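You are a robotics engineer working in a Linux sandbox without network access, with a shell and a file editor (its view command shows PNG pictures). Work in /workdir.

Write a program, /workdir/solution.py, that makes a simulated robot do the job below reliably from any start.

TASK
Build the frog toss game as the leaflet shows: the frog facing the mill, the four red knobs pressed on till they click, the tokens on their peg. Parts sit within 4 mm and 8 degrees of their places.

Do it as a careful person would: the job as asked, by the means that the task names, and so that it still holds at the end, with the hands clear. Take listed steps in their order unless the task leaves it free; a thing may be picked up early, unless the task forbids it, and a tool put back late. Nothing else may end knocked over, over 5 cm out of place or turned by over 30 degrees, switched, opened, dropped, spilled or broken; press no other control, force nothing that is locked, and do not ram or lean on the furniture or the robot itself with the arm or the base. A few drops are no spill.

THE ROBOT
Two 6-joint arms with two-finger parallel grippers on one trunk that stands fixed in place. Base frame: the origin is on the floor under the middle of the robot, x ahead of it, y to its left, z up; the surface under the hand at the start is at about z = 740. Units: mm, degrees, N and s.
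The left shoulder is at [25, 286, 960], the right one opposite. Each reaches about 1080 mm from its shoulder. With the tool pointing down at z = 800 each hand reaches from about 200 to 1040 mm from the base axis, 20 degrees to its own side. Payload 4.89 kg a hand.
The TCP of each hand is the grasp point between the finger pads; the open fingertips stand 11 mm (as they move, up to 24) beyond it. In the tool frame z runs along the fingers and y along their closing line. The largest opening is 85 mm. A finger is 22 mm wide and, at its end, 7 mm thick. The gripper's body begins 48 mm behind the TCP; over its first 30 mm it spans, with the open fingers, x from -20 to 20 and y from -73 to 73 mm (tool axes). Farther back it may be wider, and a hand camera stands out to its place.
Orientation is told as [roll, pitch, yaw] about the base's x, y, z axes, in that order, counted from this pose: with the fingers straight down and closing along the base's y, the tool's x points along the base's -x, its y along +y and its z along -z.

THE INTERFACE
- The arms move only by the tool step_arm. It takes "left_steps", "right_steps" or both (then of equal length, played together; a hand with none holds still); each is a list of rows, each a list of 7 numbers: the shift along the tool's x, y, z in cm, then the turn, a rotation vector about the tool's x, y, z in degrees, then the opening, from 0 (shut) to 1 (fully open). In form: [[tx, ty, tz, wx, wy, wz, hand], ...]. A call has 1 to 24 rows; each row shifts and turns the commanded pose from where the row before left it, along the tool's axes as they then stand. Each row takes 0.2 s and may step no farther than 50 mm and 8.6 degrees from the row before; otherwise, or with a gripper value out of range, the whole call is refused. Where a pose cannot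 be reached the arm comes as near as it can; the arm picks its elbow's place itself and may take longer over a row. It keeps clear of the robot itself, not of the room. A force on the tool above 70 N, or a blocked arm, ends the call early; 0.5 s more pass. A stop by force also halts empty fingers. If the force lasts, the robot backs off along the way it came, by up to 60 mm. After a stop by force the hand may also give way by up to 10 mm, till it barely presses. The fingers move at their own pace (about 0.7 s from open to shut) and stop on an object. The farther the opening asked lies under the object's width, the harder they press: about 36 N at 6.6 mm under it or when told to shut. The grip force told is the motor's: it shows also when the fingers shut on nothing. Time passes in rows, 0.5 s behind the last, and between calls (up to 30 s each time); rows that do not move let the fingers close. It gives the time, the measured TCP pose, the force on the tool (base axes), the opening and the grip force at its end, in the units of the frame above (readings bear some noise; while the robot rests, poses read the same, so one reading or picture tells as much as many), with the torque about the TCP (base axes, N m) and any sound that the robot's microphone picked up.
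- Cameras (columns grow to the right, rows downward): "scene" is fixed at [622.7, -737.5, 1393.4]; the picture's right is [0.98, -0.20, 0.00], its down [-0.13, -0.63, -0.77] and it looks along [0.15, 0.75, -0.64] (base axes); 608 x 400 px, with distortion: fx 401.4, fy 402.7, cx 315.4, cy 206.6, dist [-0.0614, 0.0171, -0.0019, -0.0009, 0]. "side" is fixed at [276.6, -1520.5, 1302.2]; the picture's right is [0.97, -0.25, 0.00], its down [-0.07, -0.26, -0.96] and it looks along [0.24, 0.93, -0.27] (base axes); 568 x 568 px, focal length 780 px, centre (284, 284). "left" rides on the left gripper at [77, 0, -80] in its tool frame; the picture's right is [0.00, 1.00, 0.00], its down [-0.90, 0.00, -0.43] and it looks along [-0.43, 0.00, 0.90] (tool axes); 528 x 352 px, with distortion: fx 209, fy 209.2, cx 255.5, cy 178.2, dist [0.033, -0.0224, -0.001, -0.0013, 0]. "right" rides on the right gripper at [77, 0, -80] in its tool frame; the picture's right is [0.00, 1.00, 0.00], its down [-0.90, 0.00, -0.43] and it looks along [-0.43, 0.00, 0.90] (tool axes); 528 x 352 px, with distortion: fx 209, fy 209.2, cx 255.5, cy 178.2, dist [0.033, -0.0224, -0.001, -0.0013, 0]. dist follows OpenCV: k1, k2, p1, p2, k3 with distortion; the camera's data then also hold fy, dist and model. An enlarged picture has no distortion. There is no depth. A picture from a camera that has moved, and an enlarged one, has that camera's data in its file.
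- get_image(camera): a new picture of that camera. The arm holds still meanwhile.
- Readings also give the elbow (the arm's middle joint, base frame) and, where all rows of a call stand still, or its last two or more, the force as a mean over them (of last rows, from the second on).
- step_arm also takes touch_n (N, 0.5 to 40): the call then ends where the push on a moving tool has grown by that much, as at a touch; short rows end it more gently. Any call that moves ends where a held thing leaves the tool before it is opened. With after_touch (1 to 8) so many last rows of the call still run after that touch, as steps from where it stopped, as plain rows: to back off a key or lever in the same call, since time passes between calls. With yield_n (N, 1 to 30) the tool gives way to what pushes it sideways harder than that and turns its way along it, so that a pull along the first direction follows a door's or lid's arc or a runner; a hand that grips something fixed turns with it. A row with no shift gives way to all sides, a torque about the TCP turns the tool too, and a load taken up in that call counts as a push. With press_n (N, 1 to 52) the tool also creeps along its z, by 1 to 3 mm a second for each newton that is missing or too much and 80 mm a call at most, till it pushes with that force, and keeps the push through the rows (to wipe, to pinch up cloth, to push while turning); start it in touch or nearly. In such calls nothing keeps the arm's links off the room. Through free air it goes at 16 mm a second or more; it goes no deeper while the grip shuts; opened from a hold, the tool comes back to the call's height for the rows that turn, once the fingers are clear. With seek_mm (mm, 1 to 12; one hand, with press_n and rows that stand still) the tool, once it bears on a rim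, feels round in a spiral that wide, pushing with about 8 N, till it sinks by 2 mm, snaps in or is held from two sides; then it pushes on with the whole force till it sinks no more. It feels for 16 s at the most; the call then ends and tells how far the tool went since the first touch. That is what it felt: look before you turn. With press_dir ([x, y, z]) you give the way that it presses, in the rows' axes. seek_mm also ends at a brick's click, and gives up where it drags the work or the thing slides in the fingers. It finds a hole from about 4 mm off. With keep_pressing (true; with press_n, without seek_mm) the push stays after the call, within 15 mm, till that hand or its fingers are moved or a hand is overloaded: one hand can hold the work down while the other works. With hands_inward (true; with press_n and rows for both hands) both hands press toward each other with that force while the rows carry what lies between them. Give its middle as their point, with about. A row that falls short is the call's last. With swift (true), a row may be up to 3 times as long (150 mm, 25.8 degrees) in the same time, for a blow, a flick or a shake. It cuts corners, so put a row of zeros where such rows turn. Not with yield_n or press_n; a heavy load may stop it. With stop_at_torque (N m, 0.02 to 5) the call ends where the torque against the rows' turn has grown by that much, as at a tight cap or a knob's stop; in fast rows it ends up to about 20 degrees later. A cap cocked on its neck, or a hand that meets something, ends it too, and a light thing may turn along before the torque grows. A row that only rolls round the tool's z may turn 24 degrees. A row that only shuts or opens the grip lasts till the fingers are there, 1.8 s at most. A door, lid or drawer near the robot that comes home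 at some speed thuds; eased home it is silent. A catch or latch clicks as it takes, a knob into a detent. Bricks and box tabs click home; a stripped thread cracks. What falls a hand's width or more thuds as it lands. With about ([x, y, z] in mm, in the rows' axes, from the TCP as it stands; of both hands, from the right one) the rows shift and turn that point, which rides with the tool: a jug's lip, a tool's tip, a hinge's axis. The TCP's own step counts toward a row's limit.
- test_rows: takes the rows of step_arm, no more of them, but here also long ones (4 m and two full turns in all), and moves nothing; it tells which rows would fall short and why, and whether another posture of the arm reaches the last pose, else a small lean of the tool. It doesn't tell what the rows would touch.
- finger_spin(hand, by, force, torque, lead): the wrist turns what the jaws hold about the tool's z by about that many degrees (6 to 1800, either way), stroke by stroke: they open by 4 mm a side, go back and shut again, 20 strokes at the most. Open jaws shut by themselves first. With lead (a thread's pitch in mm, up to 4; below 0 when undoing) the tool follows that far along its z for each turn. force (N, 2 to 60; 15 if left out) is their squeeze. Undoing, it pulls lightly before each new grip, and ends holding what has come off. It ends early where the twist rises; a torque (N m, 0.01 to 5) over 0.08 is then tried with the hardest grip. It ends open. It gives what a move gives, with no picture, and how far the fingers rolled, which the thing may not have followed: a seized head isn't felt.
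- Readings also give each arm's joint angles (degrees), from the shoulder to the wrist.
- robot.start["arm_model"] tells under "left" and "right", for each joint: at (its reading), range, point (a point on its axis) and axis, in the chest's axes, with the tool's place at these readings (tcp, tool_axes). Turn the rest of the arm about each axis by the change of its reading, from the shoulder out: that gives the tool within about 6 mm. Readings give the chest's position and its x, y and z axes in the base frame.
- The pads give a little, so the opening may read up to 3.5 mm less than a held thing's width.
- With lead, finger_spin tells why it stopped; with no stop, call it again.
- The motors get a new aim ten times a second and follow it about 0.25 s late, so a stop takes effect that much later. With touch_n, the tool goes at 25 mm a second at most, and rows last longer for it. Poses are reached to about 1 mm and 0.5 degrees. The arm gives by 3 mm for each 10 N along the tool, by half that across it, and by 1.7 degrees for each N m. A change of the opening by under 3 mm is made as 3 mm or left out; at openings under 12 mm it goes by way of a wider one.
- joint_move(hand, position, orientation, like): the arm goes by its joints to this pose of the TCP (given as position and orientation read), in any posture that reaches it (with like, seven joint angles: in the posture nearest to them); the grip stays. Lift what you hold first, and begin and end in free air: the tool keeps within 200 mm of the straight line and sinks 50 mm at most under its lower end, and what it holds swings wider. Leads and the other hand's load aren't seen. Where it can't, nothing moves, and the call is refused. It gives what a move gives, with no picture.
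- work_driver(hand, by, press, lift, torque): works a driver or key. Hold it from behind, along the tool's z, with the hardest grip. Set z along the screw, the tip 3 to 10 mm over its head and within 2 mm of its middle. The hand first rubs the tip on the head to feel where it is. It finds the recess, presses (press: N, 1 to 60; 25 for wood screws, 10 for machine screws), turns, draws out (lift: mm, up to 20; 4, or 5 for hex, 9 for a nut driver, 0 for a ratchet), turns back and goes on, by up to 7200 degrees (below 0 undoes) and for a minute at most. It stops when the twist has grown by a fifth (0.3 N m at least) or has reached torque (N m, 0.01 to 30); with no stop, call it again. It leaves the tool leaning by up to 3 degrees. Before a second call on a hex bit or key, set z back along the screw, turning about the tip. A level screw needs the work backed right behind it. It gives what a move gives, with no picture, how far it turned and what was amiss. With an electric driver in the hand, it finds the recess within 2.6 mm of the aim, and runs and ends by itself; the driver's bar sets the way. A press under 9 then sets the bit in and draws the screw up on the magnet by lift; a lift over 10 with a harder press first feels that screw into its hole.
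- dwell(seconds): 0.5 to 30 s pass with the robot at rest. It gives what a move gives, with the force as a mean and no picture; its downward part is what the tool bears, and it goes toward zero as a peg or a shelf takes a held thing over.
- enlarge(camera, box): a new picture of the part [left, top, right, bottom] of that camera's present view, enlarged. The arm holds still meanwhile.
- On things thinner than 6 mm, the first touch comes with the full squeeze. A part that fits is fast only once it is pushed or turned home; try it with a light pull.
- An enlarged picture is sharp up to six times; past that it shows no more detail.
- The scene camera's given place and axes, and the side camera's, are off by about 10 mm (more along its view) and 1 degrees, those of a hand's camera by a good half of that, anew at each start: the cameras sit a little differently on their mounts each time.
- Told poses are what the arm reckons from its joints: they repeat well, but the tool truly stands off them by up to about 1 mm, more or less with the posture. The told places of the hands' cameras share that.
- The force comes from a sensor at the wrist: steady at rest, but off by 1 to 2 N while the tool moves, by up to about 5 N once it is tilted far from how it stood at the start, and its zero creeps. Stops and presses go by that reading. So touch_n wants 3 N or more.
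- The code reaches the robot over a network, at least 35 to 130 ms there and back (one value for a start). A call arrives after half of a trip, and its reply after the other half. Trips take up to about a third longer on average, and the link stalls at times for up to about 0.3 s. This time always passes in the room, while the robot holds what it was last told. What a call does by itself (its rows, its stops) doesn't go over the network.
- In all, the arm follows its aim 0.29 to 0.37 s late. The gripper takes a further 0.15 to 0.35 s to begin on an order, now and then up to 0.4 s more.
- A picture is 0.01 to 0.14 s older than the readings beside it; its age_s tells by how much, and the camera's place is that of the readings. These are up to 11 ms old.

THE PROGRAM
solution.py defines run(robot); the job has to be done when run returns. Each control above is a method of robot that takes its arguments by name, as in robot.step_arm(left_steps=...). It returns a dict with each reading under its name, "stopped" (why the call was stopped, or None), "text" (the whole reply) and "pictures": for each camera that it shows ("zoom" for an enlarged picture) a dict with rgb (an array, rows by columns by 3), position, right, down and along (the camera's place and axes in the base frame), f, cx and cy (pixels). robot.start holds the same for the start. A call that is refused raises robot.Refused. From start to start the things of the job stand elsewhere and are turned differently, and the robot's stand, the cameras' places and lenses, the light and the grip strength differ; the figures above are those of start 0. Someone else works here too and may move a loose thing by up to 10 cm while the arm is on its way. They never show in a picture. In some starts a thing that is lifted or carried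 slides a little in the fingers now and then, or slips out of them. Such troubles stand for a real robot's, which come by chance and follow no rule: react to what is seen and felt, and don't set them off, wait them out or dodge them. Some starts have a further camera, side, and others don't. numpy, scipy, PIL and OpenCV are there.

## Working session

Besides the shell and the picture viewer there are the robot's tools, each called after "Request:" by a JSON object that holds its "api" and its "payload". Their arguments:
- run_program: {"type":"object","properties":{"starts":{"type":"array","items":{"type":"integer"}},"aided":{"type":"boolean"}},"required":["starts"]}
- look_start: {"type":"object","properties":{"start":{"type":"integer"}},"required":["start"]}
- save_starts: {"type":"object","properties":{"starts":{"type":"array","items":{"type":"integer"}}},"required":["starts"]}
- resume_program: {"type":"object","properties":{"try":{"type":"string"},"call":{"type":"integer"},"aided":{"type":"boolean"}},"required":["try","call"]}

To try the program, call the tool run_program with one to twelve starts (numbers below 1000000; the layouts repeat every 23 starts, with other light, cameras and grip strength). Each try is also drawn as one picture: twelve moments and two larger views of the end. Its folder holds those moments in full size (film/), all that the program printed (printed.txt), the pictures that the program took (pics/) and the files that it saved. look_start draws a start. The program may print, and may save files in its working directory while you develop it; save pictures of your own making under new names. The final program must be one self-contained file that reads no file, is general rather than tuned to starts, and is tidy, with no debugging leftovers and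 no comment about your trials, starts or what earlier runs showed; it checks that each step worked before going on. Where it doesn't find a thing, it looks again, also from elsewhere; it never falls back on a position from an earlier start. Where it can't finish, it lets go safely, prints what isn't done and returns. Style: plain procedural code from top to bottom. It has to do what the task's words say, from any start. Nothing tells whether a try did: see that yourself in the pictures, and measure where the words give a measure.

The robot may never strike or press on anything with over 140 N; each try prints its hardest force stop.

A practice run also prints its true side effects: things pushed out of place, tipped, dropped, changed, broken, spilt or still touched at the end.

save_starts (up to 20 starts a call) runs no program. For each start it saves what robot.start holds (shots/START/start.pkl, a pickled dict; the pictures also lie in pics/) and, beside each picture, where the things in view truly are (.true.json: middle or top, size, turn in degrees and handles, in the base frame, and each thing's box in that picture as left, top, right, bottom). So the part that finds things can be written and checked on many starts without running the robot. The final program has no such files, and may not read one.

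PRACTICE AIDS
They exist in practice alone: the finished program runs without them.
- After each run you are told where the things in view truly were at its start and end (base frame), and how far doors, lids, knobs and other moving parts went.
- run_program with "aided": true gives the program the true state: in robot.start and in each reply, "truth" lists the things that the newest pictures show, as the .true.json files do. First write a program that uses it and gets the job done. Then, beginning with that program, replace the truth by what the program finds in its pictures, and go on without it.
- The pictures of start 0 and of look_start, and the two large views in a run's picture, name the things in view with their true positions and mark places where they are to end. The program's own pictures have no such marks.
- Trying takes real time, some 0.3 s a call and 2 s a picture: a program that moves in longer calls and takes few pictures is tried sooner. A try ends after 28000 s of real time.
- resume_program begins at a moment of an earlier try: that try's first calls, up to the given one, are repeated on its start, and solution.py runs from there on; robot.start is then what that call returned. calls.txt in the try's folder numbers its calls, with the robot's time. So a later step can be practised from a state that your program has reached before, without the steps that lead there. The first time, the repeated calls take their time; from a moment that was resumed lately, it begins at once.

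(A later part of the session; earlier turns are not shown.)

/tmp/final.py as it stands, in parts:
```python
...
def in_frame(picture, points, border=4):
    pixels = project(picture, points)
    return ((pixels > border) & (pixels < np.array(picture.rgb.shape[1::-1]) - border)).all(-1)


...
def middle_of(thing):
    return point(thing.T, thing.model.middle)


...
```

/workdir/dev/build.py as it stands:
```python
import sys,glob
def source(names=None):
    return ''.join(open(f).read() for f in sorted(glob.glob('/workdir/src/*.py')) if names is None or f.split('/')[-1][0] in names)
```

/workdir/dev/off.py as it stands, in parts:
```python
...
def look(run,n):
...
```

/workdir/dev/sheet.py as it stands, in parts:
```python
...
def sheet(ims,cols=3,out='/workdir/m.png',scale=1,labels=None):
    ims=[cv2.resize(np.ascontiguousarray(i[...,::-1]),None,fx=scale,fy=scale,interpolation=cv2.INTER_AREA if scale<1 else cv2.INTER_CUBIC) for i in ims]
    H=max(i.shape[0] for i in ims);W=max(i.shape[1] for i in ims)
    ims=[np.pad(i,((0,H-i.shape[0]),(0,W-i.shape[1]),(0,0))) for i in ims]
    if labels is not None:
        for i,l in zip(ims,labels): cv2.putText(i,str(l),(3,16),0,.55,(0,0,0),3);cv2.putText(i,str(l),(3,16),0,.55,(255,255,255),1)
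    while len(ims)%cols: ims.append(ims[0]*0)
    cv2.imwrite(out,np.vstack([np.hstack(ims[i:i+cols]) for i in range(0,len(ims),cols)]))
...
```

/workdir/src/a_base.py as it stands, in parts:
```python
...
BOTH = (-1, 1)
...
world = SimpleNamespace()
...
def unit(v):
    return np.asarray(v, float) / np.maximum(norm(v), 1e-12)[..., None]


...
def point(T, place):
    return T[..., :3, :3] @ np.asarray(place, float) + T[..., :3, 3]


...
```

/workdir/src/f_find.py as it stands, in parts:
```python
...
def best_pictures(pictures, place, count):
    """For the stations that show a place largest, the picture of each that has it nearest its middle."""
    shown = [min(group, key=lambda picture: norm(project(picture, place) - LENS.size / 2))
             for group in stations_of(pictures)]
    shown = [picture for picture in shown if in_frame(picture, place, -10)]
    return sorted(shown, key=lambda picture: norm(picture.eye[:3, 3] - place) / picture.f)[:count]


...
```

```bash
cd /workdir; cat dev/log.sh dev/harness.py dev/drops.py dev/sol_drops.py dev/off.py dev/s4.py dev/endsheet.py dev/v.py; ls runs | tail -20
```

```text
#!/bin/bash
# log.sh [run prefix] : compact log
d=$(ls -d /workdir/runs/$1* | tail -1); echo $d; sed -z 's/\n *(v\([0-9]*\): [0-9]*)/ v\1/g' $(ls $d/log.txt $d/printed.txt 2>/dev/null | head -1) | sed 's/  */ /g; s/\([ [|-]\)0\./\1./g' | cut -c1-${2:-170}
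# dev helpers, executed in the program's namespace
import pickle,os,time,resource,sys
np.set_printoptions(suppress=True,precision=2,linewidth=200)
def delta(A,B,thing=None,frame=None):
    c=thing.model.middle if thing else np.zeros(3);R=np.eye(3) if frame is None else frame[:3,:3]
    return '[%5.2f %5.2f %5.2f |%5.2f %5.2f %5.2f]'%(*((point(B,c)-point(A,c))@R),*(turn_of(B[:3,:3]@A[:3,:3].T)@R))
SHOWN=[0]
def show(pictures,things,label):
    SHOWN[0]+=1
    P=[{'blurred':True}|{k:(cv2.imencode('.jpg',v[...,::-1],[cv2.IMWRITE_JPEG_QUALITY,96,cv2.IMWRITE_JPEG_SAMPLING_FACTOR,cv2.IMWRITE_JPEG_SAMPLING_FACTOR_444])[1] if k=='rgb' else v) for k,v in vars(p).items() if k not in('soft','masks')} for p in pictures]
    W=list(world.things)+[t for t in things if not any(t is u for u in world.things)]
    pickle.dump((P,[{k:v for k,v in vars(t).items() if k not in('model','name')} for t in W],[[i for i,u in enumerate(W) if u is t][0] for t in things],label),open('v%03d.pkl'%SHOWN[0],'wb'))
    log('         (v%d: %d)'%(SHOWN[0],len(P)))
class Counted:
    def __init__(s,robot,n=0): s.r=robot;s.n=n;s.start=robot.start;s.Refused=robot.Refused
    def __getattr__(s,k):
        def f(**a):
            s.n+=1;r=getattr(s.r,k)(**a)
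            for l in r['text'].split('\n'):
                if 'sound' in l.lower() or 'heard' in l.lower(): log('   SOUND',s.n,l)
            return r
        return f
def checkpoint(label=''):
    T=[{k:v for k,v in vars(t).items() if k not in('model','name')} for t in world.things]
    held={h:[i for i,t in enumerate(world.things) if t is p] for h,p in world.held.items()}
    rest={k:v for k,v in vars(world).items() if k not in('robot','now','things','held','log','logs','notes','pictures')}
    pickle.dump((T,held,rest,world.robot.n),open('ck%d.pkl'%world.robot.n,'wb'));log('--- call',world.robot.n,'cpu %.0f mem %.0f'%(time.process_time(),resource.getrusage(0).ru_maxrss/1e3))
def restore(robot,f):
    T,held,rest,n=pickle.load(open('/workdir/runs/'+f,'rb'));vars(world).update(rest);world.things=[]
    for d in T:
        t=new_thing(d['kind'],d['T']);vars(t).update(d);world.things.append(t)
    world.held={h:world.things[i[0]] if i else None for h,i in held.items()};world.robot=Counted(robot,n);world.now=robot.start;pass
    for k,v in dict(mistakes=[],snaps=0).items(): vars(world).setdefault(k,v)
    for t in world.things:
        if hasattr(t,'clicked'): t.finished=t.placed and (t.kind!='knob' or t.clicked)
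    if not hasattr(world,'aim'): world.aim={h:tool(h) for h in HANDS}
def remarks():
    return ' / '.join(l for l in world.now['text'].split('\n') if not l.startswith(('left_','right_','chest','time_s','left joints','right joints')))

def note(*words):
    log("%5.0f"%world.now["time_s"],*words)
    if words[0]=='TROUBLE' and not isinstance(words[1],Trouble):
        import traceback;log(traceback.format_exc())
    if words[0]=='TROUBLE': TROUBLES.append('%.0f %s'%(world.now["time_s"],str(words[1])[:70]))
TROUBLES=[];LOG=[None];RESUME=None
def log(*words):
    print(*words,file=LOG[0] or sys.stdout,flush=True)
def finish():
    print('calls',world.robot.n,'cpu %.0f mem %.0f'%(time.process_time(),resource.getrusage(0).ru_maxrss/1e3),len(TROUBLES),'troubles:','; '.join(TROUBLES[:8]))
def meddle(hand,path): return path
def begin(robot):
    world.robot=Counted(robot);LOG[0]=open('log.txt','w')
    if RESUME: restore(robot,RESUME)
plain_run=run
def run(robot):
    if RESUME:
        import json;v=json.load(open('/workdir/runs/'+RESUME.split('/')[0]+'/pics/000_left.json'))
        robot.start.setdefault('pictures',{})['left']=dict(v,rgb=np.zeros((352,528,3)))
    plain_run(robot)
# practice drops, executed after the harness
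DROPS={};RNG=[None]
def meddle(hand,path):
    part=world.held[hand]
    if part and path is not None and DROPS.get(part.kind,0)>0:
        if RNG[0] is None: RNG[0]=np.random.default_rng(int(abs(world.robot.start['pictures']['scene']['position'][0]*10))+SEED)
        DROPS[part.kind]-=1;k=int(RNG[0].integers(0,len(path)))
        if k: move(hand,path[:k])
        note('TEST DROP',part.kind,k,'of',len(path),middle_of(part).round())
        world.opening[hand]=min(85,part.width+25);follow(hand,path[k:k+2]);carry_along();lose(part,'was dropped for a test')
    return path
SEED=0
def collect(kinds):
    get_bearings();world.table=table_outline()
    for kind in kinds:
        DROPS[kind]=1
        try:
            plan=plan_step(kind);take(plan);travel(plan.hand,shifted(plan.target,Z*(DEPTHS[kind]+14))@inv(plan.part.grip))
        except Trouble as t: note('TROUBLE',t)
        attempt(back_off)
        if any(world.held.values()) or not world.doubts: break
        at=world.doubts.pop();pics=survey(at);note('DATA',kind,at.round());show(pics,[],'drop '+kind)
        log(str([t for t in world.now.get('truth',[]) if kind in t['name']]))
        r=world.robot.get_image(camera='scene');log(str([t for t in r.get('truth',[]) if kind in t['name']]))
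import sys; sys.path.insert(0,'/workdir/dev')
import build as B_; exec(compile(B_.source(),'program','exec')); exec(open('/workdir/dev/harness.py').read())
exec(open('/workdir/dev/drops.py').read())
POOL=['knob','knob','frog','frog','back board','post','post','mill','bridge','bridge','token','token','long divider','short divider'];N=5
_begin,_note=begin,note;TRUE={};LAST=[]
class Watched(Counted):
    def __getattr__(s,k):
        f=Counted.__getattr__(s,k)
        def g(**a):
            r=f(**a)
            for t in r.get('truth') or []: TRUE[t['name'],tuple(np.round(np.array(t['centre'])/8))]=t,r.get('time_s',0)
            return r
        return g
def begin(robot):
    _begin(robot);world.robot=Watched(robot)
    for k in np.random.default_rng(int(abs(robot.start['pictures']['scene']['position'][0]*10))+SEED+1).permutation(POOL)[:N]: DROPS[str(k)]=DROPS.get(str(k),0)+1
    log('DROPS',DROPS)
def note(*w):
    _note(*w)
    if w[0]=='TROUBLE' and ('dropped' in str(w[1]) or 'slipped' in str(w[1])): LAST[:]=[str(w[1]).split(' was')[0].split(' has')[0][4:]]
    if w[0]=='stock' and LAST:
        log('      TRUE',*['%s y%s t%s;'%(t['centre'],t.get('yaw'),t.get('tilt')) for t,when in TRUE.values() if LAST[0] in t['name'] and when>world.now['time_s']-30])
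"""offline helper: restore a checkpoint without a robot"""
import sys,glob;sys.path.insert(0,'/workdir/dev')
from common import *
import build;exec(build.source());exec(open('/workdir/dev/harness.py').read())
world.table=np.zeros((1,3))
def setpose(h,T,gap=None):
    world.now[h+'_position']=T[:3,3].copy();world.now[h+'_orientation']=Rotation.from_matrix(T[:3,:3]*(-1,1,-1)).as_euler('xyz',degrees=True)
    if gap is not None: world.now[h+'_finger_gap']=gap
    world.aim[h]=T
def ck(f):
    R=SimpleNamespace(start={'time_s':0.,'left_finger_gap':85.,'right_finger_gap':85.},Refused=Exception)
    restore(R,f)
    for h in HANDS: setpose(h,world.aim[h],world.opening[h])
def look(run,n):
    P,W,idx,label=pickle.load(open(glob.glob('/workdir/runs/%sv%03d.pkl'%(run if run[-1]=='/' else run+'*/',n))[0],'rb'))
    world.things=[]
    for d in W:
        t=new_thing(d['kind'],d['T']);vars(t).update(d);world.things.append(t)
    pics=[]
    for d in P:
        p=SimpleNamespace(**d);p.rgb=np.ascontiguousarray(cv2.imdecode(p.rgb,1)[...,::-1]);p.rgb=p.rgb if hasattr(p,'blurred') else cv2.GaussianBlur(p.rgb,(0,0),.7);p.masks={};pics.append(p)
    return pics,[world.things[i] for i in idx],label
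def plan_picture(pics,height=TABLE+8,sc=3):
    acc=np.median([np.where((m:=np.max([plan_view(p,np.ones(p.rgb.shape[:2],np.uint8),height) for p in g],0))[...,None]>0,np.max([plan_view(p,p.rgb,height) for p in g],0),np.nan) for g in stations_of(pics)][:1],0)
    return acc
def crops(pics,at,n=6,size=200,things=()):
    out=[]
    for p in best_pictures(pics,np.array(at,float),n):
        im=overlay(globals(),p,list(things),1.);u=project(p,np.array(at,float)).astype(int)+size
        out.append(np.pad(im,((size,size),(size,size),(0,0)))[u[1]-size//2:u[1]+size//2,u[0]-size//2:u[0]+size//2])
    return out
exec(open('/workdir/dev/off.py').read())
ck(sys.argv[1]);kind=sys.argv[2];part=loose(kind)[0]
print(middle_of(part),part.T[:3,:3].round(2))
P=picks(part,obstacles(part),PLAIN);print({h:(len(o.cost),o.cost.min().round(1),np.unique(o.width)) for h,o in P.items()})
P=picks(part,obstacles(part),TRICKY);print({h:(len(o.cost),o.cost.min().round(1),np.unique(o.width)) for h,o in P.items()})
grip=grips(kind)
for h in HANDS:
    c=hold_costs(h,grip,seat_poses(kind),obstacles(part)).min(0);print(h,'seat',(c<99).sum(),c.min().round(1),np.unique(grip.width[c<99]))
for f in (plan_handover,plan_aside):
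    t0=time.time();p=f(part);print(f.__name__,p and (p.cost,p.hand,p.way,p.width),'%.1fs'%(time.time()-t0))
"""endsheet.py RUN : the last close views of the game in each try"""
import sys,glob,json,re,cv2,numpy as np
rows=[]
for d in sorted(glob.glob('/workdir/runs/%s_*'%sys.argv[1])):
    F=sorted(glob.glob(d+'/pics/*_zoom.png'),key=lambda f:int(f.split('/')[-1].split('_')[0]))[-48:]
    def score(f):
        im=cv2.imread(f).astype(float)+3;b,g,r=im.transpose(2,0,1)
        return min(((b>1.25*g)&(b>1.4*r)).sum()*3,((r>2.6*g)&(r>80)).sum(),((g>1.15*r)&(g>1.1*b)).sum())
    best=sorted(F,key=score,reverse=True)[:3]
    ims=[cv2.resize(cv2.imread(f),(480,320)) for f in best];cv2.putText(ims[0],d.split('_')[-1],(5,22),0,.7,(255,255,255),2)
    rows.append(np.hstack(ims))
cv2.imwrite('/workdir/m.png',np.vstack(rows))
"""v.py RUN n[:i,j] ... : overlays of saved looks"""
import sys,glob;sys.path.insert(0,'/workdir/dev')
from common import *
import build;exec(build.source())
def look(run,n):
    P,W,idx,label=pickle.load(open(glob.glob('/workdir/runs/%sv%03d.pkl'%(run if run[-1]=='/' else run+'*/',n))[0],'rb'))
    world.things=[]
    for d in W:
        t=new_thing(d['kind'],d['T']);vars(t).update(d);world.things.append(t)
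    pics=[]
    for d in P:
        p=SimpleNamespace(**d);p.rgb=np.ascontiguousarray(cv2.imdecode(p.rgb,1)[...,::-1]);p.rgb=p.rgb if hasattr(p,'blurred') else cv2.GaussianBlur(p.rgb,(0,0),.7);p.masks={};pics.append(p)
    return pics,[world.things[i] for i in idx],label
def draw(p,things,sc=1.):
    im=cv2.resize(p.rgb,None,fx=sc,fy=sc,interpolation=cv2.INTER_CUBIC)
    for t,c in zip(things,[(0,255,255),(255,0,255),(0,255,0)]*9):
        for u in (project(p,outline(t,p)[0])+.5)*sc-.5: cv2.circle(im,(int(u[0]*16),int(u[1]*16)),9,c,-1,cv2.LINE_AA,4)
    return im
def resid(p,things,sc=1.5,reach=1.5):
    im=cv2.resize(p.rgb,None,fx=sc,fy=sc,interpolation=cv2.INTER_CUBIC)
    for t in things:
        P,S=outline(t,p)
        if len(P)<5: continue
        T=edge_terms(p,P,S,crowding(p,P,S),reach);u=project(p,P);n=unit(project(p,P+S/10)-u)[:,::-1]*(1,-1)
        for a,b,c in zip(u,u+T[:,:1]*n,T[:,1]):
            A,B=[tuple((((q+.5)*sc-.5)*16).astype(int)) for q in (a,b)]
            if c>.3: cv2.line(im,A,B,(255,0,0),1,cv2.LINE_AA,4)
            cv2.circle(im,A,12,(0,255,255) if c>.3 else (255,0,255),-1,cv2.LINE_AA,4)
    return im
if __name__=='__main__':
    ims=[];L=[];sc=1.;raw=False;res=False
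    for a in sys.argv[2:]:
        if a[0]=='x': sc=float(a[1:]);continue
        if a=='res': res=True;continue
        if a=='raw': raw=True;continue
        n,_,sel=a.partition(':');pics,things,label=look(sys.argv[1],int(n))
        for i in (map(int,sel.split(',')) if sel else range(len(pics))):
            if res:
                keep=[t.T for t in things]
                for r in(3,1.5): fit(things,[(np.eye(3),(3,)*6)]*len(things),[pics[i]],r)
            ims.append((resid if res else draw)(pics[i],[] if raw else things,max(sc,1)))
            if res:
                for t,T in zip(things,keep): t.T=T
            pass;L.append('%s:%d %s %s %s'%(n,i,label,pics[i].hand,things[0].kind if things else ''))
    sheet(ims,min(len(ims),int(3.01/sc)),labels=L,scale=min(sc,1))
029_start77
030_start77
031_start80
031_start81
031_start82
031_start83
031_start84
031_start85
032_start86
032_start87
032_start88
032_start89
032_start90
032_start91
033_start11
033_start12
033_start14
033_start15
033_start16
033_start17
```

```bash
cd /workdir; dev/log.sh 033_start14 170 | grep -v -E "look |entry|foot|hover|shut gap" | head -170
```

```text
/workdir/runs/033_start14
DROPS {'token': 2, 'mill': 1, 'knob': 1, 'back board': 1}
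 66 borne frog .45
 66 stock cabinet[722. 64. 776.] t0 m1.00 deck[701. 390. 763.] t0 m1.00 tray[ 735. -243. 758.] t0 m1.00 back board[ 865. -240. 790.] t0 m1.00 token[ 602. -171. 769.] t0 m
--- call 114 cpu 65 mem 501
 66 PLAN long divider left seat cost 1.3 width 6 tilts 0 0 [913. 358. 767.]
--- call 122 cpu 66 mem 501
 146 SET long divider .94 [ .74 .22 -.02 | .09 -.20 .01] [.9 .4] v9
--- call 191 cpu 69 mem 501
 146 PLAN short divider left seat cost 1.7 width 6 tilts 0 0 [869. 354. 767.]
--- call 199 cpu 70 mem 501
 189 SET short divider .94 [ .36 .15 .78 | .06 .23 .02] [.4 .9] v15
--- call 260 cpu 72 mem 501
 189 PLAN deck left seat cost 2.3 width 44 tilts 0 0 [701. 390. 763.]
--- call 270 cpu 73 mem 501
 234 SET deck .84 [ .29 -.36 -.45 | .05 -.01 -.01] [ .5 -.3] v21
--- call 322 cpu 75 mem 501
 234 PLAN knob right seat cost 1.5 width 19 tilts 1 0 [ 796. -458. 753.]
--- call 329 cpu 81 mem 501
 258 TEST DROP knob 6 of 17 [ 724. -292. 813.]
 260 TROUBLE the knob was dropped for a test
 303 borne frog .44
 303 stock knob[ 710. -258. 769.] t0 m1.47 missing []
 TRUE v23
--- call 384 cpu 84 mem 501
 303 PLAN knob right seat cost 1.5 width 19 tilts 0 0 [ 710. -258. 769.]
--- call 391 cpu 93 mem 501
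 359 seek [-.50 -.51 -9.61 | .14 -.31 -.18] the right tool went since the first touch: [-.4, -.5, -7.8] / stopped in row 3 (right hand): it sank and bears again, or is he
 365 SET knob .92 [ .55 -.24 1.62 |-.26 .16 -1.04] [.6 1.6] v29
--- call 428 cpu 94 mem 501
 370 touch knob right [ .30 .32 1.21 |-.08 .29 .10] [-.3, .2, .6]
 SOUND 432 heard: snap
 372 pressed 20 1
--- call 433 cpu 94 mem 501
 374 PLAN knob right seat cost 1.6 width 19 tilts 1 0 [ 920. -157. 753.]
--- call 440 cpu 97 mem 501
 438 seek [-2.51 -2.54 -9.62 | .49 -.70 -.22] the right tool went since the first touch: [-2.3, -3.0, .2] / stopped in row 3 (right hand): it sank and bears again, or is 
 444 SET knob .91 [ .91 -.82 1.68 | .13 .21 -.07] [1.2 1.7] v35
--- call 480 cpu 103 mem 501
 450 touch knob right [ .16 -.07 1.36 | .00 .00 -.20] [-.6, -.8, .7]
 SOUND 484 heard: snap
 452 pressed 20 1
--- call 485 cpu 103 mem 501
 454 PLAN knob right seat cost 6.4 width 19 tilts 41 45 [ 849. -367. 766.]
--- call 493 cpu 106 mem 501
 512 seek [-.37 -.07 -9.43 |-.13 -1.15 -.24] the right tool went since the first touch: [-.3, -.1, -7.8] / stopped in row 3 (right hand): it sank and bears again, or is h
 518 SET knob .94 [ .30 -.61 1.69 | .49 .26 -.25] [.6 1.7] v41
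--- call 534 cpu 107 mem 501
 529 touch knob left [-.27 -.04 2.65 |-.19 -.05 -.10] [-.8, .8, 1.6]
 SOUND 539 heard: snap
 531 pressed 20 1
--- call 540 cpu 107 mem 501
 532 PLAN knob right aside to [ 744. -323. 765.] t88 cost 14.5 width 19 tilts 8 8 [ 824. -201. 765.]
 570 put down [-.58 .54 -.57 |-.15 .14 .01]
--- call 551 cpu 121 mem 501
 573 PLAN knob right seat cost 7.1 width 19 tilts 44 45 [ 736. -313. 765.]
--- call 557 cpu 122 mem 501
 616 seek [ .03 -.27 -9.56 |-.16 -1.26 -.32] the right tool went since the first touch: [-.3, -.2, -8.5] / stopped in row 3 (right hand): it sank and bears again, or is h
 622 SET knob .95 [ .25 -.64 1.54 | .18 .23 1.45] [.6 1.5] v48
--- call 600 cpu 124 mem 501
 632 touch knob left [-.18 .00 3.02 | .05 -.09 .00] [-.5, .8, 1.8]
 SOUND 606 heard: snap
 636 pressed 35 1
--- call 607 cpu 124 mem 501
 638 PLAN frog right seat cost 5.8 width 31 tilts 43 45 [1074. -189. 767.]
--- call 614 cpu 124 mem 501
 688 SET frog .68 [-.03 .21 .96 | 1.32 -.08 -.00] [.8 1.2] v53
--- call 641 cpu 134 mem 501
 688 PLAN back board right seat cost 1.3 width 8 tilts 0 0 [ 865. -240. 790.]
--- call 650 cpu 135 mem 501
 708 TEST DROP back board 4 of 9 [ 837. -127. 876.]
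 710 TROUBLE the back board was dropped for a test
 765 stock back board[817. -70. 755.] t93 m1.70 missing []
 TRUE v55
--- call 714 cpu 139 mem 501
 776 touch back board right [ .31 -.18 1.74 | .00 .10 -.10] [-.4, -.7, .9]
 780 dragged back board [821.79 -74.12 759. ] [846.1 -32.7 780.8] 
 781 TROUBLE the back board had to be drawn out
 816 borne bridge .24
 816 gone: [('bridge', [904.0, -39.0, 768.0])]
 816 stock back board[840. -30. 752.] t92 m1.67 bridge[928. -38. 747.] t90 m1.25 missing []
 TRUE v56
--- call 764 cpu 146 mem 501
 828 touch back board right [-.57 -.00 1.34 |-.22 -.01 -.10] [-.3, -.4, .2]
 831 dragged back board [844.57 -34. 756. ] [868.4 7.3 771.2] 
 833 TROUBLE the back board had to be drawn out
 870 stock back board[855. -4. 744.] t90 m1.83 missing []
 TRUE v57
--- call 814 cpu 151 mem 501
 880 touch back board right [-.40 .04 .30 | .21 -.01 .34] [-.7, -.2, .9]
 884 dragged back board [859.46 -7.96 748. ] [889.7 23.2 771.5] 
 885 TROUBLE the back board had to be drawn out
 935 borne post .24
 935 borne bridge .25
 935 gone: [('post', [940.0, 70.0, 762.0]), ('bridge', [928.0, -38.0, 747.0])]
 935 stock back board[888. 27. 744.] t90 m1.69 bridge[934. -38. 747.] t90 m1.27 post[948. 78. 762.] t0 m1.12 missing []
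 TRUE v58
--- call 873 cpu 160 mem 501
 949 touch back board right [-.23 .09 1.20 | .09 .17 .14] [-1.3, -.9, 1.2]
 953 dragged back board [893.46 24.04 748. ] [855.5 -10.1 772.3] 
 954 TROUBLE the back board had to be drawn out
 988 stock back board[855. -5. 744.] t90 m1.87 missing []
 TRUE v59
--- call 916 cpu 165 mem 501
 998 touch back board right [-.21 -.25 1.60 |-.12 -.06 .16] [-.7, -.8, .9]
 1002 dragged back board [860.07 -9.08 748. ] [881.2 30.2 772.5] 
 1003 TROUBLE the back board had to be drawn out
 1036 stock back board[879. 35. 744.] t90 m1.75 missing []
 TRUE v60
--- call 959 cpu 170 mem 501
 1047 touch back board right [-.70 -.30 1.40 |-.17 -.05 .22] [-.3, -.6, .7]
 1051 dragged back board [884.2 31.77 748. ] [856.4 -11.2 772.6] 
 1052 TROUBLE the back board had to be drawn out
 1091 stock back board[856. -5. 744.] t90 m1.77 missing []
 TRUE v61
--- call 1010 cpu 175 mem 501
 1102 touch back board right [-.03 .45 1.50 | .05 .09 -.01] [-.8, -.6, 1.6]
 1105 dragged back board [860.59 -8.77 748. ] [881.4 30.4 772.5] 
 1107 TROUBLE the back board had to be drawn out
 1148 stock back board[879. 34. 744.] t90 m1.79 missing []
 TRUE v62
--- call 1061 cpu 180 mem 501
 1159 touch back board right [-.09 .92 1.30 | .06 -.00 -.05] [-.3, -.7, 1.3]
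 1162 dragged back board [883.7 30.75 748. ] [856.6 -10.6 772.5] 
 1164 TROUBLE the back board had to be drawn out
 1208 stock back board[856. -6. 744.] t90 m1.75 missing []
 TRUE v63
--- call 1113 cpu 185 mem 501
 1218 touch back board right [ .93 .34 1.30 |-.06 -.25 -.04] [-.4, -.9, .6]
 1222 dragged back board [860.32 -9.56 748. ] [881.8 29.6 772.7] 
 1224 TROUBLE the back board had to be drawn out
 1273 stock back board[880. 35. 744.] t90 m1.77 missing []
 TRUE v64
--- call 1172 cpu 190 mem 501
 1284 touch back board right [-.25 -.67 1.00 |-.01 .12 -.07] [-1.0, -.9, 1.4]
 1288 dragged back board [884.65 30.94 748. ] [857.2 -11.9 772.4] 
 1289 TROUBLE the back board had to be drawn out
 1324 stock back board[856. -6. 744.] t90 m1.68 missing []
 TRUE v65
--- call 1216 cpu 195 mem 501
 1335 touch back board right [-.88 -1.13 1.50 |-.04 .07 .08] [-.6, -1.2, .9]
 1338 dragged back board [860.73 -9.4 748. ] [881.1 28.2 772.5] 
 1340 TROUBLE the back board had to be drawn out
 1391 stock back board[879. 33. 744.] t90 m1.74 missing []
 TRUE v66
--- call 1276 cpu 200 mem 501
 1402 touch back board right [-.17 -.11 1.30 | .07 .00 -.15] [-.7, -1.0, .9]
 1406 dragged back board [884.07 29.68 748. ] [856.7 -12.6 772.5] 
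 1407 TROUBLE the back board had to be drawn out
 1452 stock back board[856. -7. 744.] t90 m1.83 missing []
 TRUE v67
--- call 1329 cpu 205 mem 501
 1462 touch back board right [ .01 .01 1.50 | .11 .09 -.13] [-2.8, -1.7, 5.1]
 1466 dragged back board [860.64 -10.64 748. ] [898.6 11.5 772.7] 
 1468 TROUBLE the back board had to be drawn out
 1517 borne bridge .27
 1517 borne post .40
 1517 gone: [('bridge', [934.0, -38.0, 747.0])]
 1517 stock back board[894. 15. 744.] t90 m1.72 bridge[943. -33. 747.] t90 m1.29 missing []
 TRUE v68
--- call 1388 cpu 212 mem 501
 1529 touch back board right [-.14 .26 1.40 | .03 -.03 -.16] [-.4, -1.1, 1.1]
 1532 dragged back board [898.79 12.12 748. ] [853.6 -12.8 772.7] 
 1534 TROUBLE the back board had to be drawn out
 1561 borne post .30
 1561 gone: [('post', [948.0, 78.0, 762.0])]
 1561 stock back board[855. -8. 744.] t90 m1.82 post[955. 77. 762.] t0 m1.20 missing []
 TRUE v69
--- call 1424 cpu 218 mem 501
 1573 touch back board right [ 1.20 -.15 1.60 | .22 .10 .19] [-.5, -.6, .8]
```

```bash
cd /workdir; dev/log.sh 033_start14 170 | grep -v -E "look |entry|foot|hover|shut gap|TRUE|^---" | tail -n +118 | head -120; dev/log.sh 033_start15 170 | grep -E "board" | head -80
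```

```text
 1610 PLAN bridge right aside to [ 753. -343. 763.] t90 cost 16.8 width 58 tilts 15 15 [943. -33. 747.]
 1631 TROUBLE the bridge could not be gripped
 1668 stock bridge[946. -33. 747.] t90 m1.33 missing []
 1668 PLAN bridge right aside to [ 753. -343. 763.] t90 cost 20.7 width 58 tilts 15 15 [946. -33. 747.]
 1697 put down [ .18 .40 .19 | .04 .13 .13]
 1700 PLAN post left aside to [750. 310. 740.] t0 cost 7.5 width 16 tilts 15 15 [955. 77. 762.]
 1741 put down [ .81 .35 -.03 |-.02 .22 -.17]
 1744 PLAN post left seat cost 1.3 width 12 tilts 0 0 [750. 310. 762.]
 1787 SET post .83 [-.17 .25 -.05 | .64 .10 -.33] [.6 . ] v79
 1787 PLAN post right seat cost 1.9 width 12 tilts 15 15 [ 953. -182. 762.]
 1842 SET post .86 [-.00 .38 .01 | .81 -.11 1.83] [.8 .1] v85
 1842 PLAN mill right seat cost 1.5 width 27 tilts 0 0 [ 725. -190. 770.]
 1863 TEST DROP mill 8 of 9 [699. 74. 880.]
 1864 TROUBLE the mill was dropped for a test
 1910 stock mill[700. 74. 827.] t1 m1.00 missing []
 1910 adopted mill
 1921 touch mill right [ .76 -.19 -2.65 |-.18 .09 -.07] [-.1, -1.0, .2]
 1923 squared [-.28 .01 8.15 
 1932 SET mill .75 [ .47 -.38 .74 |14.69 -.04 .05] [.6 .8] v88
 1938 touch mill right [ .35 -.12 -3.36 |-.00 .00 -.27] [.2, -.5, .0]
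 1940 squared [ 1.47 .14 8.45 
 1946 SET mill .80 [ .46 .40 .75 |-2.09 .01 .05] [.6 .8] v89
 1946 PLAN bridge right seat cost 1.3 width 14 tilts 0 0 [ 738. -472. 768.]
 1998 SET bridge .93 [ .42 -.13 -.27 |-.04 .05 .25] [ .5 -.2] v94
 1998 PLAN bridge right across to [ 745. -270. 846.] t45 cost 6.2 width 58 tilts 0 45 [ 739. -319. 763.]
 2080 SET bridge .96 [ .02 -.31 -.00 | .05 .02 -.09] [.3 . ] v100
 2080 PLAN token left seat cost 2.0 width 32 tilts 0 0 [ 602. -171. 769.]
 2113 TEST DROP token 14 of 24 [632. -18. 868.]
 2115 TROUBLE the token was dropped for a test
 2157 stock token[635. -8. 804.] t1 m1.33 missing []
 2157 PLAN token left seat cost 2.0 width 32 tilts 1 0 [ 603. -246. 769.]
 2189 TEST DROP token 8 of 28 [ 616. -164. 868.]
 SOUND 1869 heard: thud
 2190 TROUBLE the token was dropped for a test
 2238 stock token[ 620. -151. 772.] t90 m1.14 missing []
 2238 PLAN token right seat cost 2.0 width 32 tilts 2 0 [ 605. -321. 769.]
 2304 SET token .85 [ .45 .21 -.27 |-1.81 .75 -.63] [ .4 -.3] v109
 2304 PLAN token left aside to [770. 290. 740.] t0 cost 13.7 width 32 tilts 1 0 [635. -8. 804.]
 2352 put down [ 1.11 .10 -.20 | .30 -.10 -.20]
 2355 PLAN token left seat cost 4.1 width 32 tilts 0 0 [770. 290. 744.]
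 2393 SET token .77 [ .68 .23 -.62 |-.57 .13 -.53] [ .7 -.6] v115
 2415 touch token left [-.50 .16 1.04 | .01 -.22 -.10] [-1.9, 1.9, 2.2]
 2418 dragged token [ 624.3 -149.96 787. ] [ 658.6 -115.6 792. ] 
 2420 TROUBLE the token had to be drawn out
 2462 borne frog .43
 2462 borne mill .49
 2462 stock token[ 631. -133. 760.] t2 m1.34 missing []
 2462 PLAN token left seat cost 3.9 width 32 tilts 2 0 [ 631. -133. 760.]
 2525 SET token .82 [-.03 .06 -.18 |-1.40 -1.41 1.40] [ .2 -.2] v121
 2574 stock missing []
 2574 PLAN back board right aside to [ 741. -393. 744.] t90 cost 60.7 width 80 tilts 45 45 [893. 14. 744.]
 2599 put down [-.23 -.08 -.20 | .07 .20 .33]
 2602 PLAN back board right across to [732. 309. 818.] t45 cost 7.9 width 80 tilts 0 45 [ 741. -438. 744.]
 2674 SET back board .96 [ .07 .10 -.09 |-.01 -.05 .06] [ .2 -. ] v130
 2716 stock missing []
DROPS {'frog': 2, 'bridge': 1, 'token': 1, 'back board': 1}
 68 stock cabinet[780. 157. 776.] t0 m1.00 deck[701. 492. 763.] t0 m1.00 tray[ 755. -155. 758.] t0 m1.00 back board[ 885. -155. 791.] t0 m1.00 token[623. -80. 769.] t1 m1
 930 PLAN back board left seat cost 4.9 width 8 tilts 30 30 [ 885. -155. 791.]
 939 hover back board left found .97 [-.21 .22 .03 | .37 .02 -.03] open 32.0 v66
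 950 TEST DROP back board 8 of 12 [856. 88. 911.]
 952 TROUBLE the back board was dropped for a test
 989 stock back board[897. 119. 787.] t159 m1.01 missing ['post']
 1016 touch back board left [ 3.88 1.91 19.10 |-.36 -.31 .26] [1.8, -.9, 1.6]
 1020 dragged back board [907.98 112.79 773. ] [953.9 128.3 784.2] 
 1021 TROUBLE the back board had to be drawn out
 1048 stock back board[897. 120. 784.] t161 m1.06 post[923. 1. 746.] t89 m1.25 missing []
 1066 touch back board left [-.31 -.29 7.30 | .12 -.16 .12] [.1, -.8, 1.3]
 1070 dragged back board [894.38 106.48 811. ] [937.5 116.2 844.7] 
 1071 TROUBLE the back board had to be drawn out
 1118 stock back board[965. 135. 744.] t90 m1.69 missing []
 1134 touch back board left [ .05 -.06 3.66 |-.08 .30 -.15] [.7, -.8, 1.2]
 1138 dragged back board [971.07 135.34 748. ] [1004.8 160.8 773.7] 
 1139 TROUBLE the back board had to be drawn out
 1171 stock back board[1004. 156. 744.] t90 m1.78 missing []
 1188 touch back board left [-.36 .04 4.16 |-.13 .14 .21] [.2, -.8, 1.1]
 1192 dragged back board [1010.35 155.9 748. ] [1002.2 110.4 774.2] 
 1193 TROUBLE the back board had to be drawn out
 1230 stock back board[1004. 108. 744.] t90 m1.69 missing []
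 1247 touch back board left [-.05 .73 4.26 |-.02 .16 .01] [.5, -.7, .8]
 1251 dragged back board [1010.24 108.05 748. ] [957.3 98.9 774.3] 
 1252 TROUBLE the back board had to be drawn out
 1291 stock back board[961. 97. 744.] t90 m1.53 missing []
 1310 touch back board left [ .06 .03 4.26 |-.13 -.10 -.40] [.7, -1.2, 1.5]
 1313 dragged back board [966.57 97.46 748. ] [1006.6 100.6 774.1] 
 1315 TROUBLE the back board had to be drawn out
 1341 stock back board[1006. 97. 744.] t90 m1.72 missing []
 1341 PLAN back board left aside to [739. 383. 744.] t90 cost 59.4 width 80 tilts 45 45 [1006. 97. 744.]
 1354 hover back board left found .94 [ .08 .13 -.13 | .21 .81 .12] open 85.0 v74
 1377 PLAN back board left across to [ 714. -173. 850.] t69 cost 13.1 width 80 tilts 0 45 [739. 428. 744.]
 1380 hover back board left found .91 [-.73 .21 .07 | .04 .10 -.24] open 85.0 v75
 1440 SET back board .93 [ .14 .35 -.10 | .01 -.02 .06] [ .5 -.1] v81
```

```bash
cd /workdir; cat > dev/u1.py <<'E'
exec(open('/workdir/dev/off.py').read())
ims=[];L=[]
for run,n in [('033_start14/',55),('033_start14/',57),('033_start14/',69)]:
    pics,th,_=look(run,n);b=[t for t in world.things if t.kind=='back board'][0]
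    print(n,b.T[:3,:3].round(2).tolist())
    for p in best_pictures(pics,middle_of(b),3): ims.append(p.rgb);L.append(str(n))
sheet(ims,3,labels=L)
E
OMP_NUM_THREADS=1 python dev/u1.py
```

```text
55 [[0.48, -0.0, -0.88], [0.87, -0.12, 0.47], [-0.11, -0.99, -0.06]]
57 [[0.48, -0.01, -0.88], [0.88, 0.0, 0.48], [0.0, -1.0, 0.01]]
69 [[0.48, -0.0, -0.88], [0.88, 0.01, 0.48], [0.0, -1.0, 0.01]]
```

View /workdir/m.png

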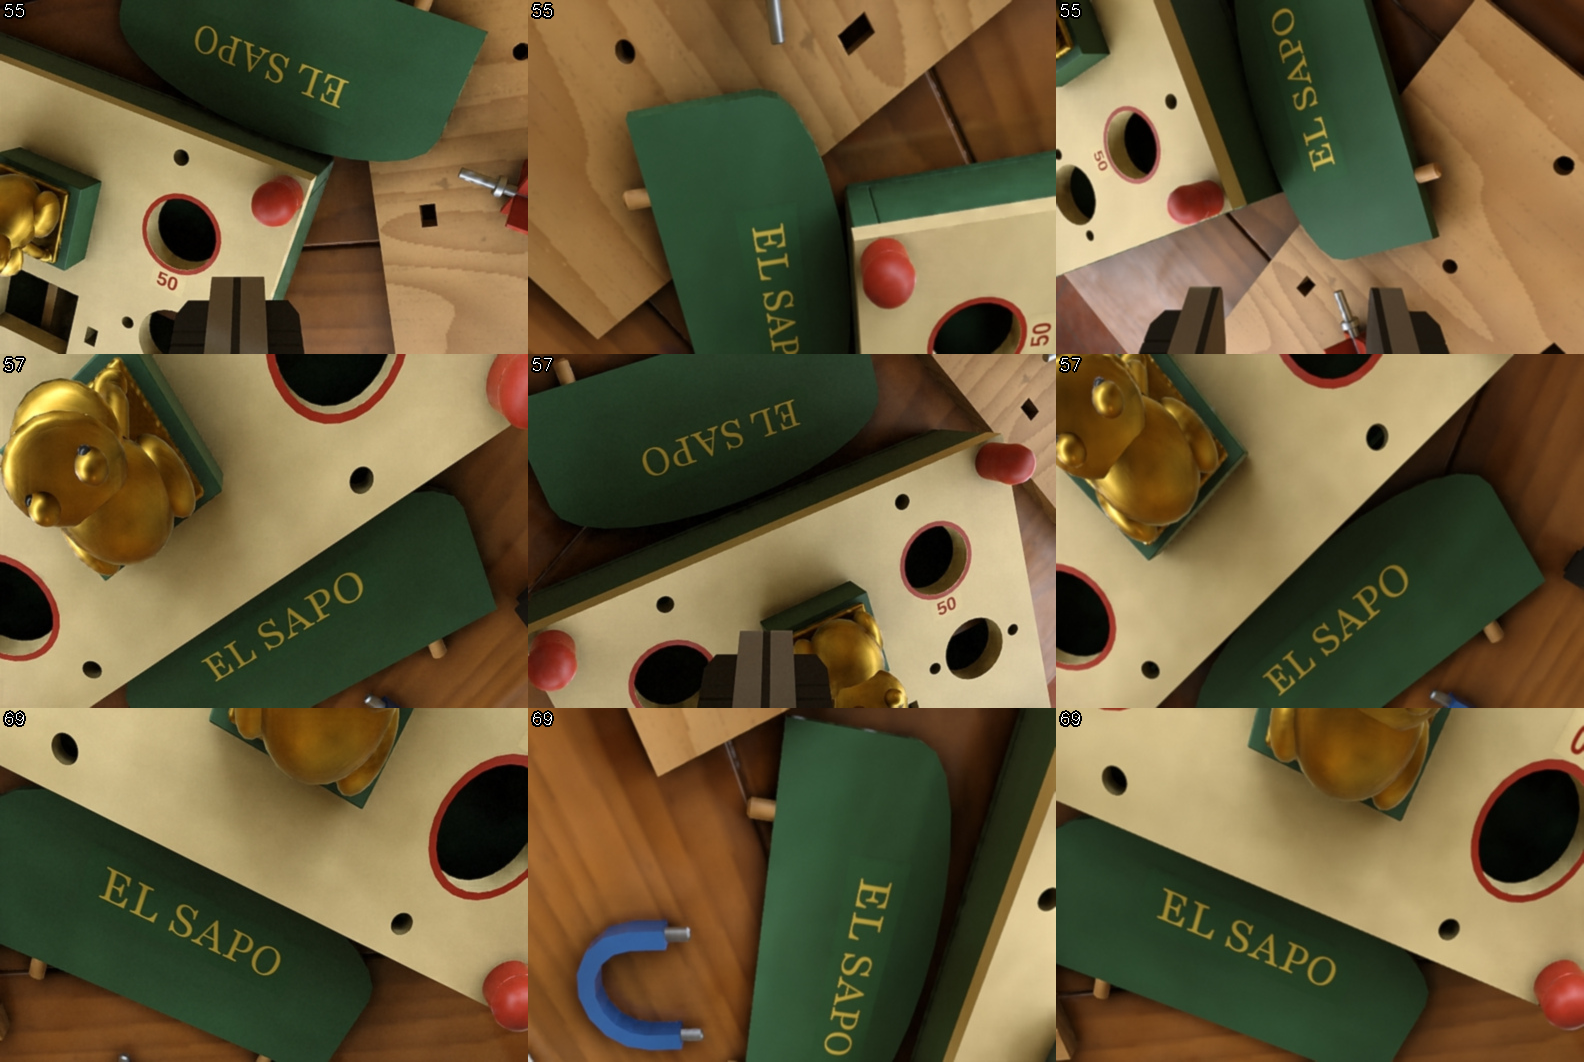

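```bash
cd /workdir; cat > dev/u1.py <<'E'
exec(open('/workdir/dev/off.py').read())
ims=[];L=[]
for run,ns in [('033_start14/',(130,131)),('033_start15/',(81,)),('033_start12/',())]:
  for n in ns:
    pics,th,_=look(run,n);b=[t for t in world.things if t.kind=='back board'][0]
    print(n,b.T[:3,:3].round(2).tolist())
    sel=[p for p in pics if in_frame(p,point(b.T,(0,0,55)),30)]
    for side in BOTH:
        s=sorted(sel,key=lambda p:-side*unit(p.eye[:3,3]-middle_of(b))@b.T[:3,1])[:2]
        for p in s: ims.append(p.rgb);L.append('%s %d side %d %.2f'%(run,n,side,side*unit(p.eye[:3,3]-middle_of(b))@b.T[:3,1]))
sheet(ims,4,labels=L,scale=.8)
E
OMP_NUM_THREADS=1 python dev/u1.py; ls runs/033_start14 | grep -v -E "^(ck|v[0-9])"; cat runs/033_start14/printed.txt | tail -5 | cut -c1-300
```

```text
130 [[-0.46, 0.89, 0.0], [-0.89, -0.46, -0.0], [0.0, -0.0, 1.0]]
131 [[-0.46, 0.89, 0.0], [-0.89, -0.46, -0.0], [-0.0, -0.0, 1.0]]
81 [[0.16, 0.99, -0.0], [-0.99, 0.16, -0.0], [0.0, 0.0, 1.0]]
calls.txt
film
film.png
log.txt
pics
printed.txt
solution.py
Setback: the token was dropped for a test.
Setback: the token was dropped for a test.
Setback: the token had to be drawn out.
The game is built.
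calls 2324 cpu 382 mem 501 22 troubles: 260 the knob was dropped for a test; 710 the back board was dropped for a test; 781 the back board had to be drawn out; 833 the back board had to be drawn out; 885 the back board had to be drawn out; 954 the back board had to be drawn out; 1003 the back board 
```

View /workdir/m.png

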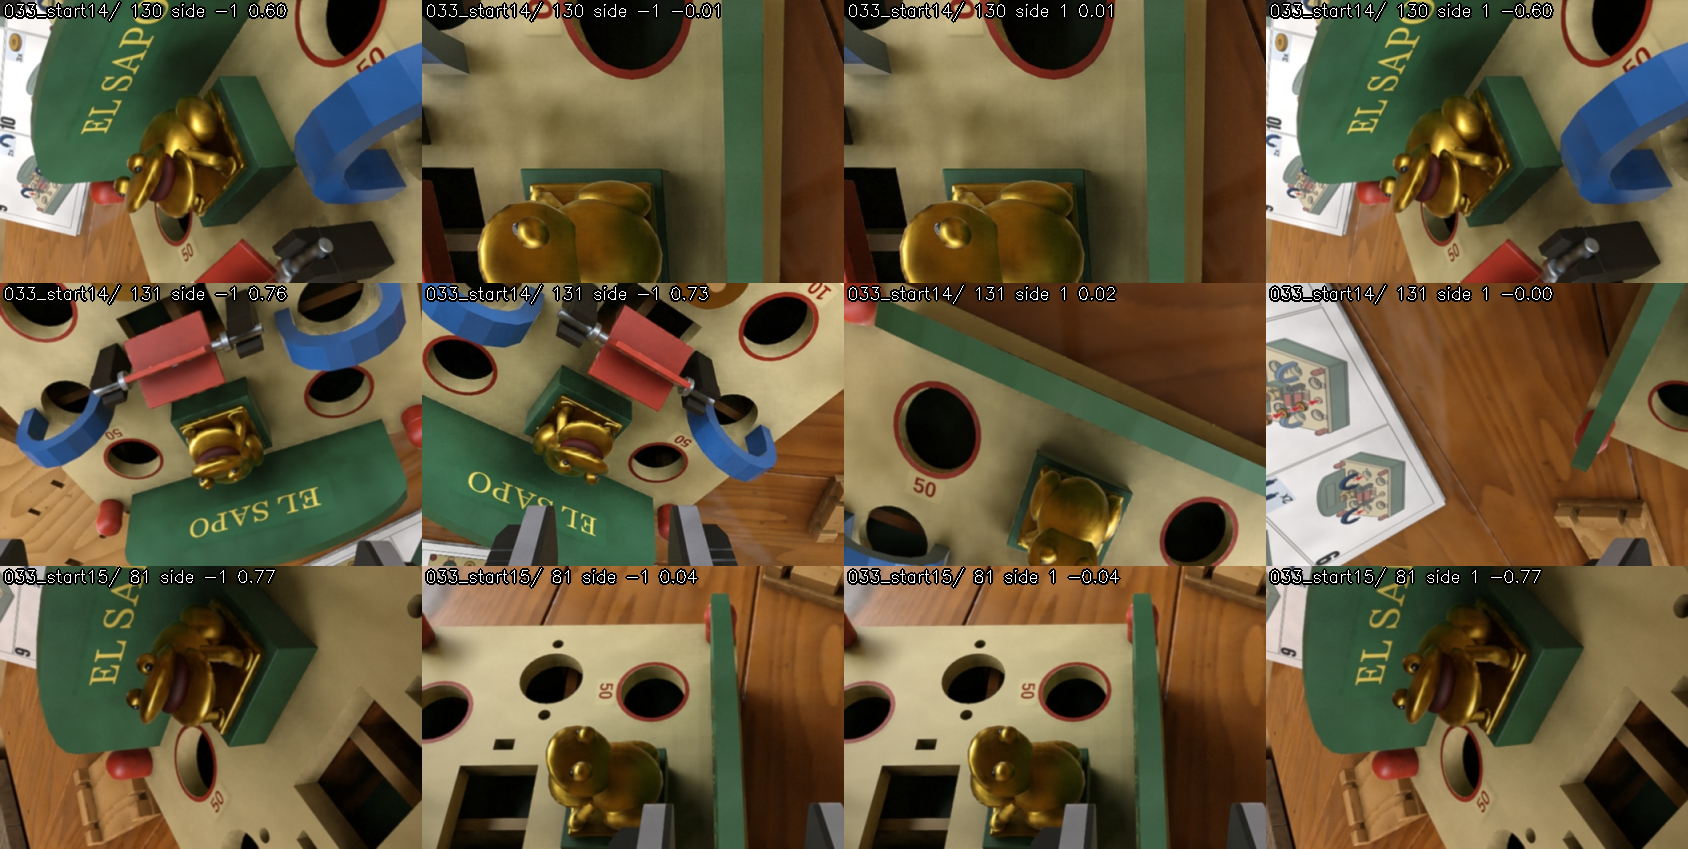

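```bash
cd /workdir; cat > dev/u1.py <<'E'
exec(open('/workdir/dev/off.py').read())
ims=[];L=[]
for run,ns in [('032_start86/',(1,)),('032_start87/',(1,)),('033_start14/',(1,)),('033_start15/',(1,)),('033_start12/',(1,))]:
  for n in ns:
    try: pics,th,_=look(run,n)
    except Exception as e: continue
    b=[t for t in world.things if t.kind=='back board'][0]
    sel=[p for p in pics if in_frame(p,point(b.T,(0,0,55)),30)]
    for side in BOTH:
        s=sorted(sel,key=lambda p:-side*unit(p.eye[:3,3]-middle_of(b))@b.T[:3,1])[:2]
        for p in s: ims.append(p.rgb);L.append('%s %d side %d %.2f'%(run,n,side,side*unit(p.eye[:3,3]-middle_of(b))@b.T[:3,1]))
sheet(ims,4,labels=L,scale=.8)
E
OMP_NUM_THREADS=1 python dev/u1.py
```

```text
(no output)
```

View /workdir/m.png

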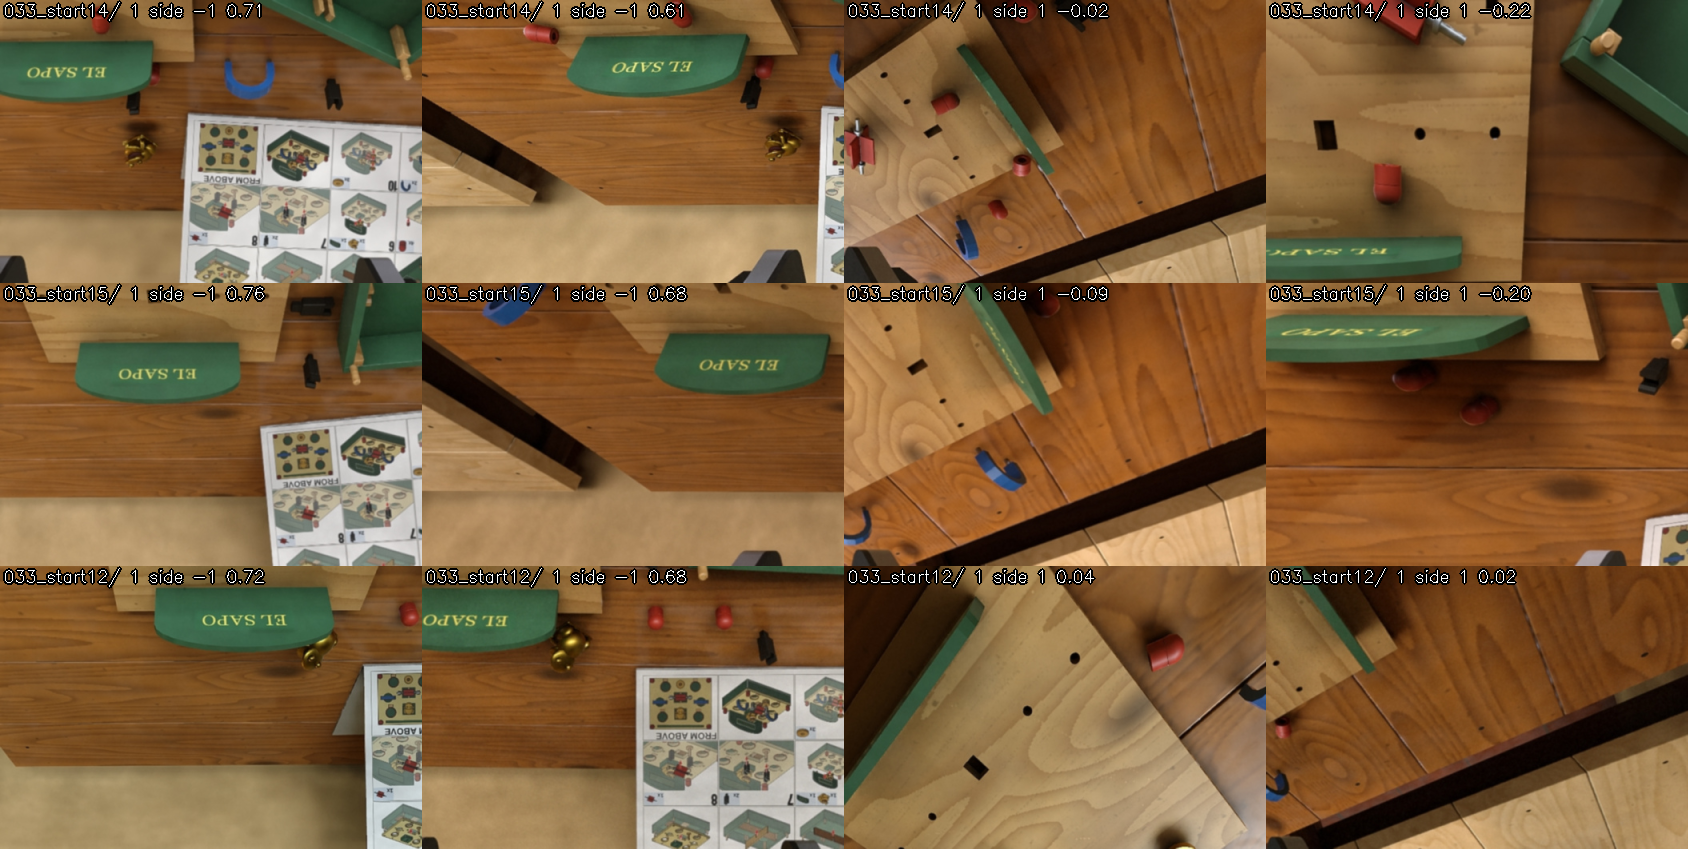

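```bash
cd /workdir; ls runs/033_start14/film runs/032_start86/film; python - <<'E'
import cv2,glob,numpy as np
ims=[]
for d in ['032_start86','032_start87','032_start88','032_start89','032_start90','032_start91','033_start14','033_start15','033_start12']:
    f=sorted(glob.glob('/workdir/runs/%s/film/*'%d))
    im=cv2.imread([x for x in f if x.endswith('png')][-1]);print(d,f[-1],im.shape)
    im=cv2.resize(im,(560,400));cv2.putText(im,d,(5,22),0,.7,(255,255,255),2);ims.append(im)
cv2.imwrite('/workdir/m.png',np.vstack([np.hstack(ims[i:i+3]) for i in (0,3,6)]))
E
```

```text
runs/032_start86/film:
00_0s.png
01_36s.png
02_108s.png
03_163s.png
04_233s.png
05_345s.png
06_432s.png
07_602s.png
08_829s.png
09_1026s.png
10_1199s.png
11_1339s.png

runs/033_start14/film:
00_0s.png
01_58s.png
02_152s.png
03_245s.png
04_407s.png
05_647s.png
06_995s.png
07_1233s.png
08_1525s.png
09_1875s.png
10_2330s.png
11_2722s.png
032_start86 /workdir/runs/032_start86/film/11_1339s.png (400, 640, 3)
032_start87 /workdir/runs/032_start87/film/11_1757s.png (400, 640, 3)
032_start88 /workdir/runs/032_start88/film/11_1310s.png (400, 640, 3)
032_start89 /workdir/runs/032_start89/film/11_1503s.png (400, 640, 3)
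032_start90 /workdir/runs/032_start90/film/11_1364s.png (400, 640, 3)
032_start91 /workdir/runs/032_start91/film/11_1507s.png (400, 640, 3)
033_start14 /workdir/runs/033_start14/film/11_2722s.png (400, 640, 3)
033_start15 /workdir/runs/033_start15/film/11_2218s.png (400, 640, 3)
033_start12 /workdir/runs/033_start12/film/11_2589s.png (400, 640, 3)
```

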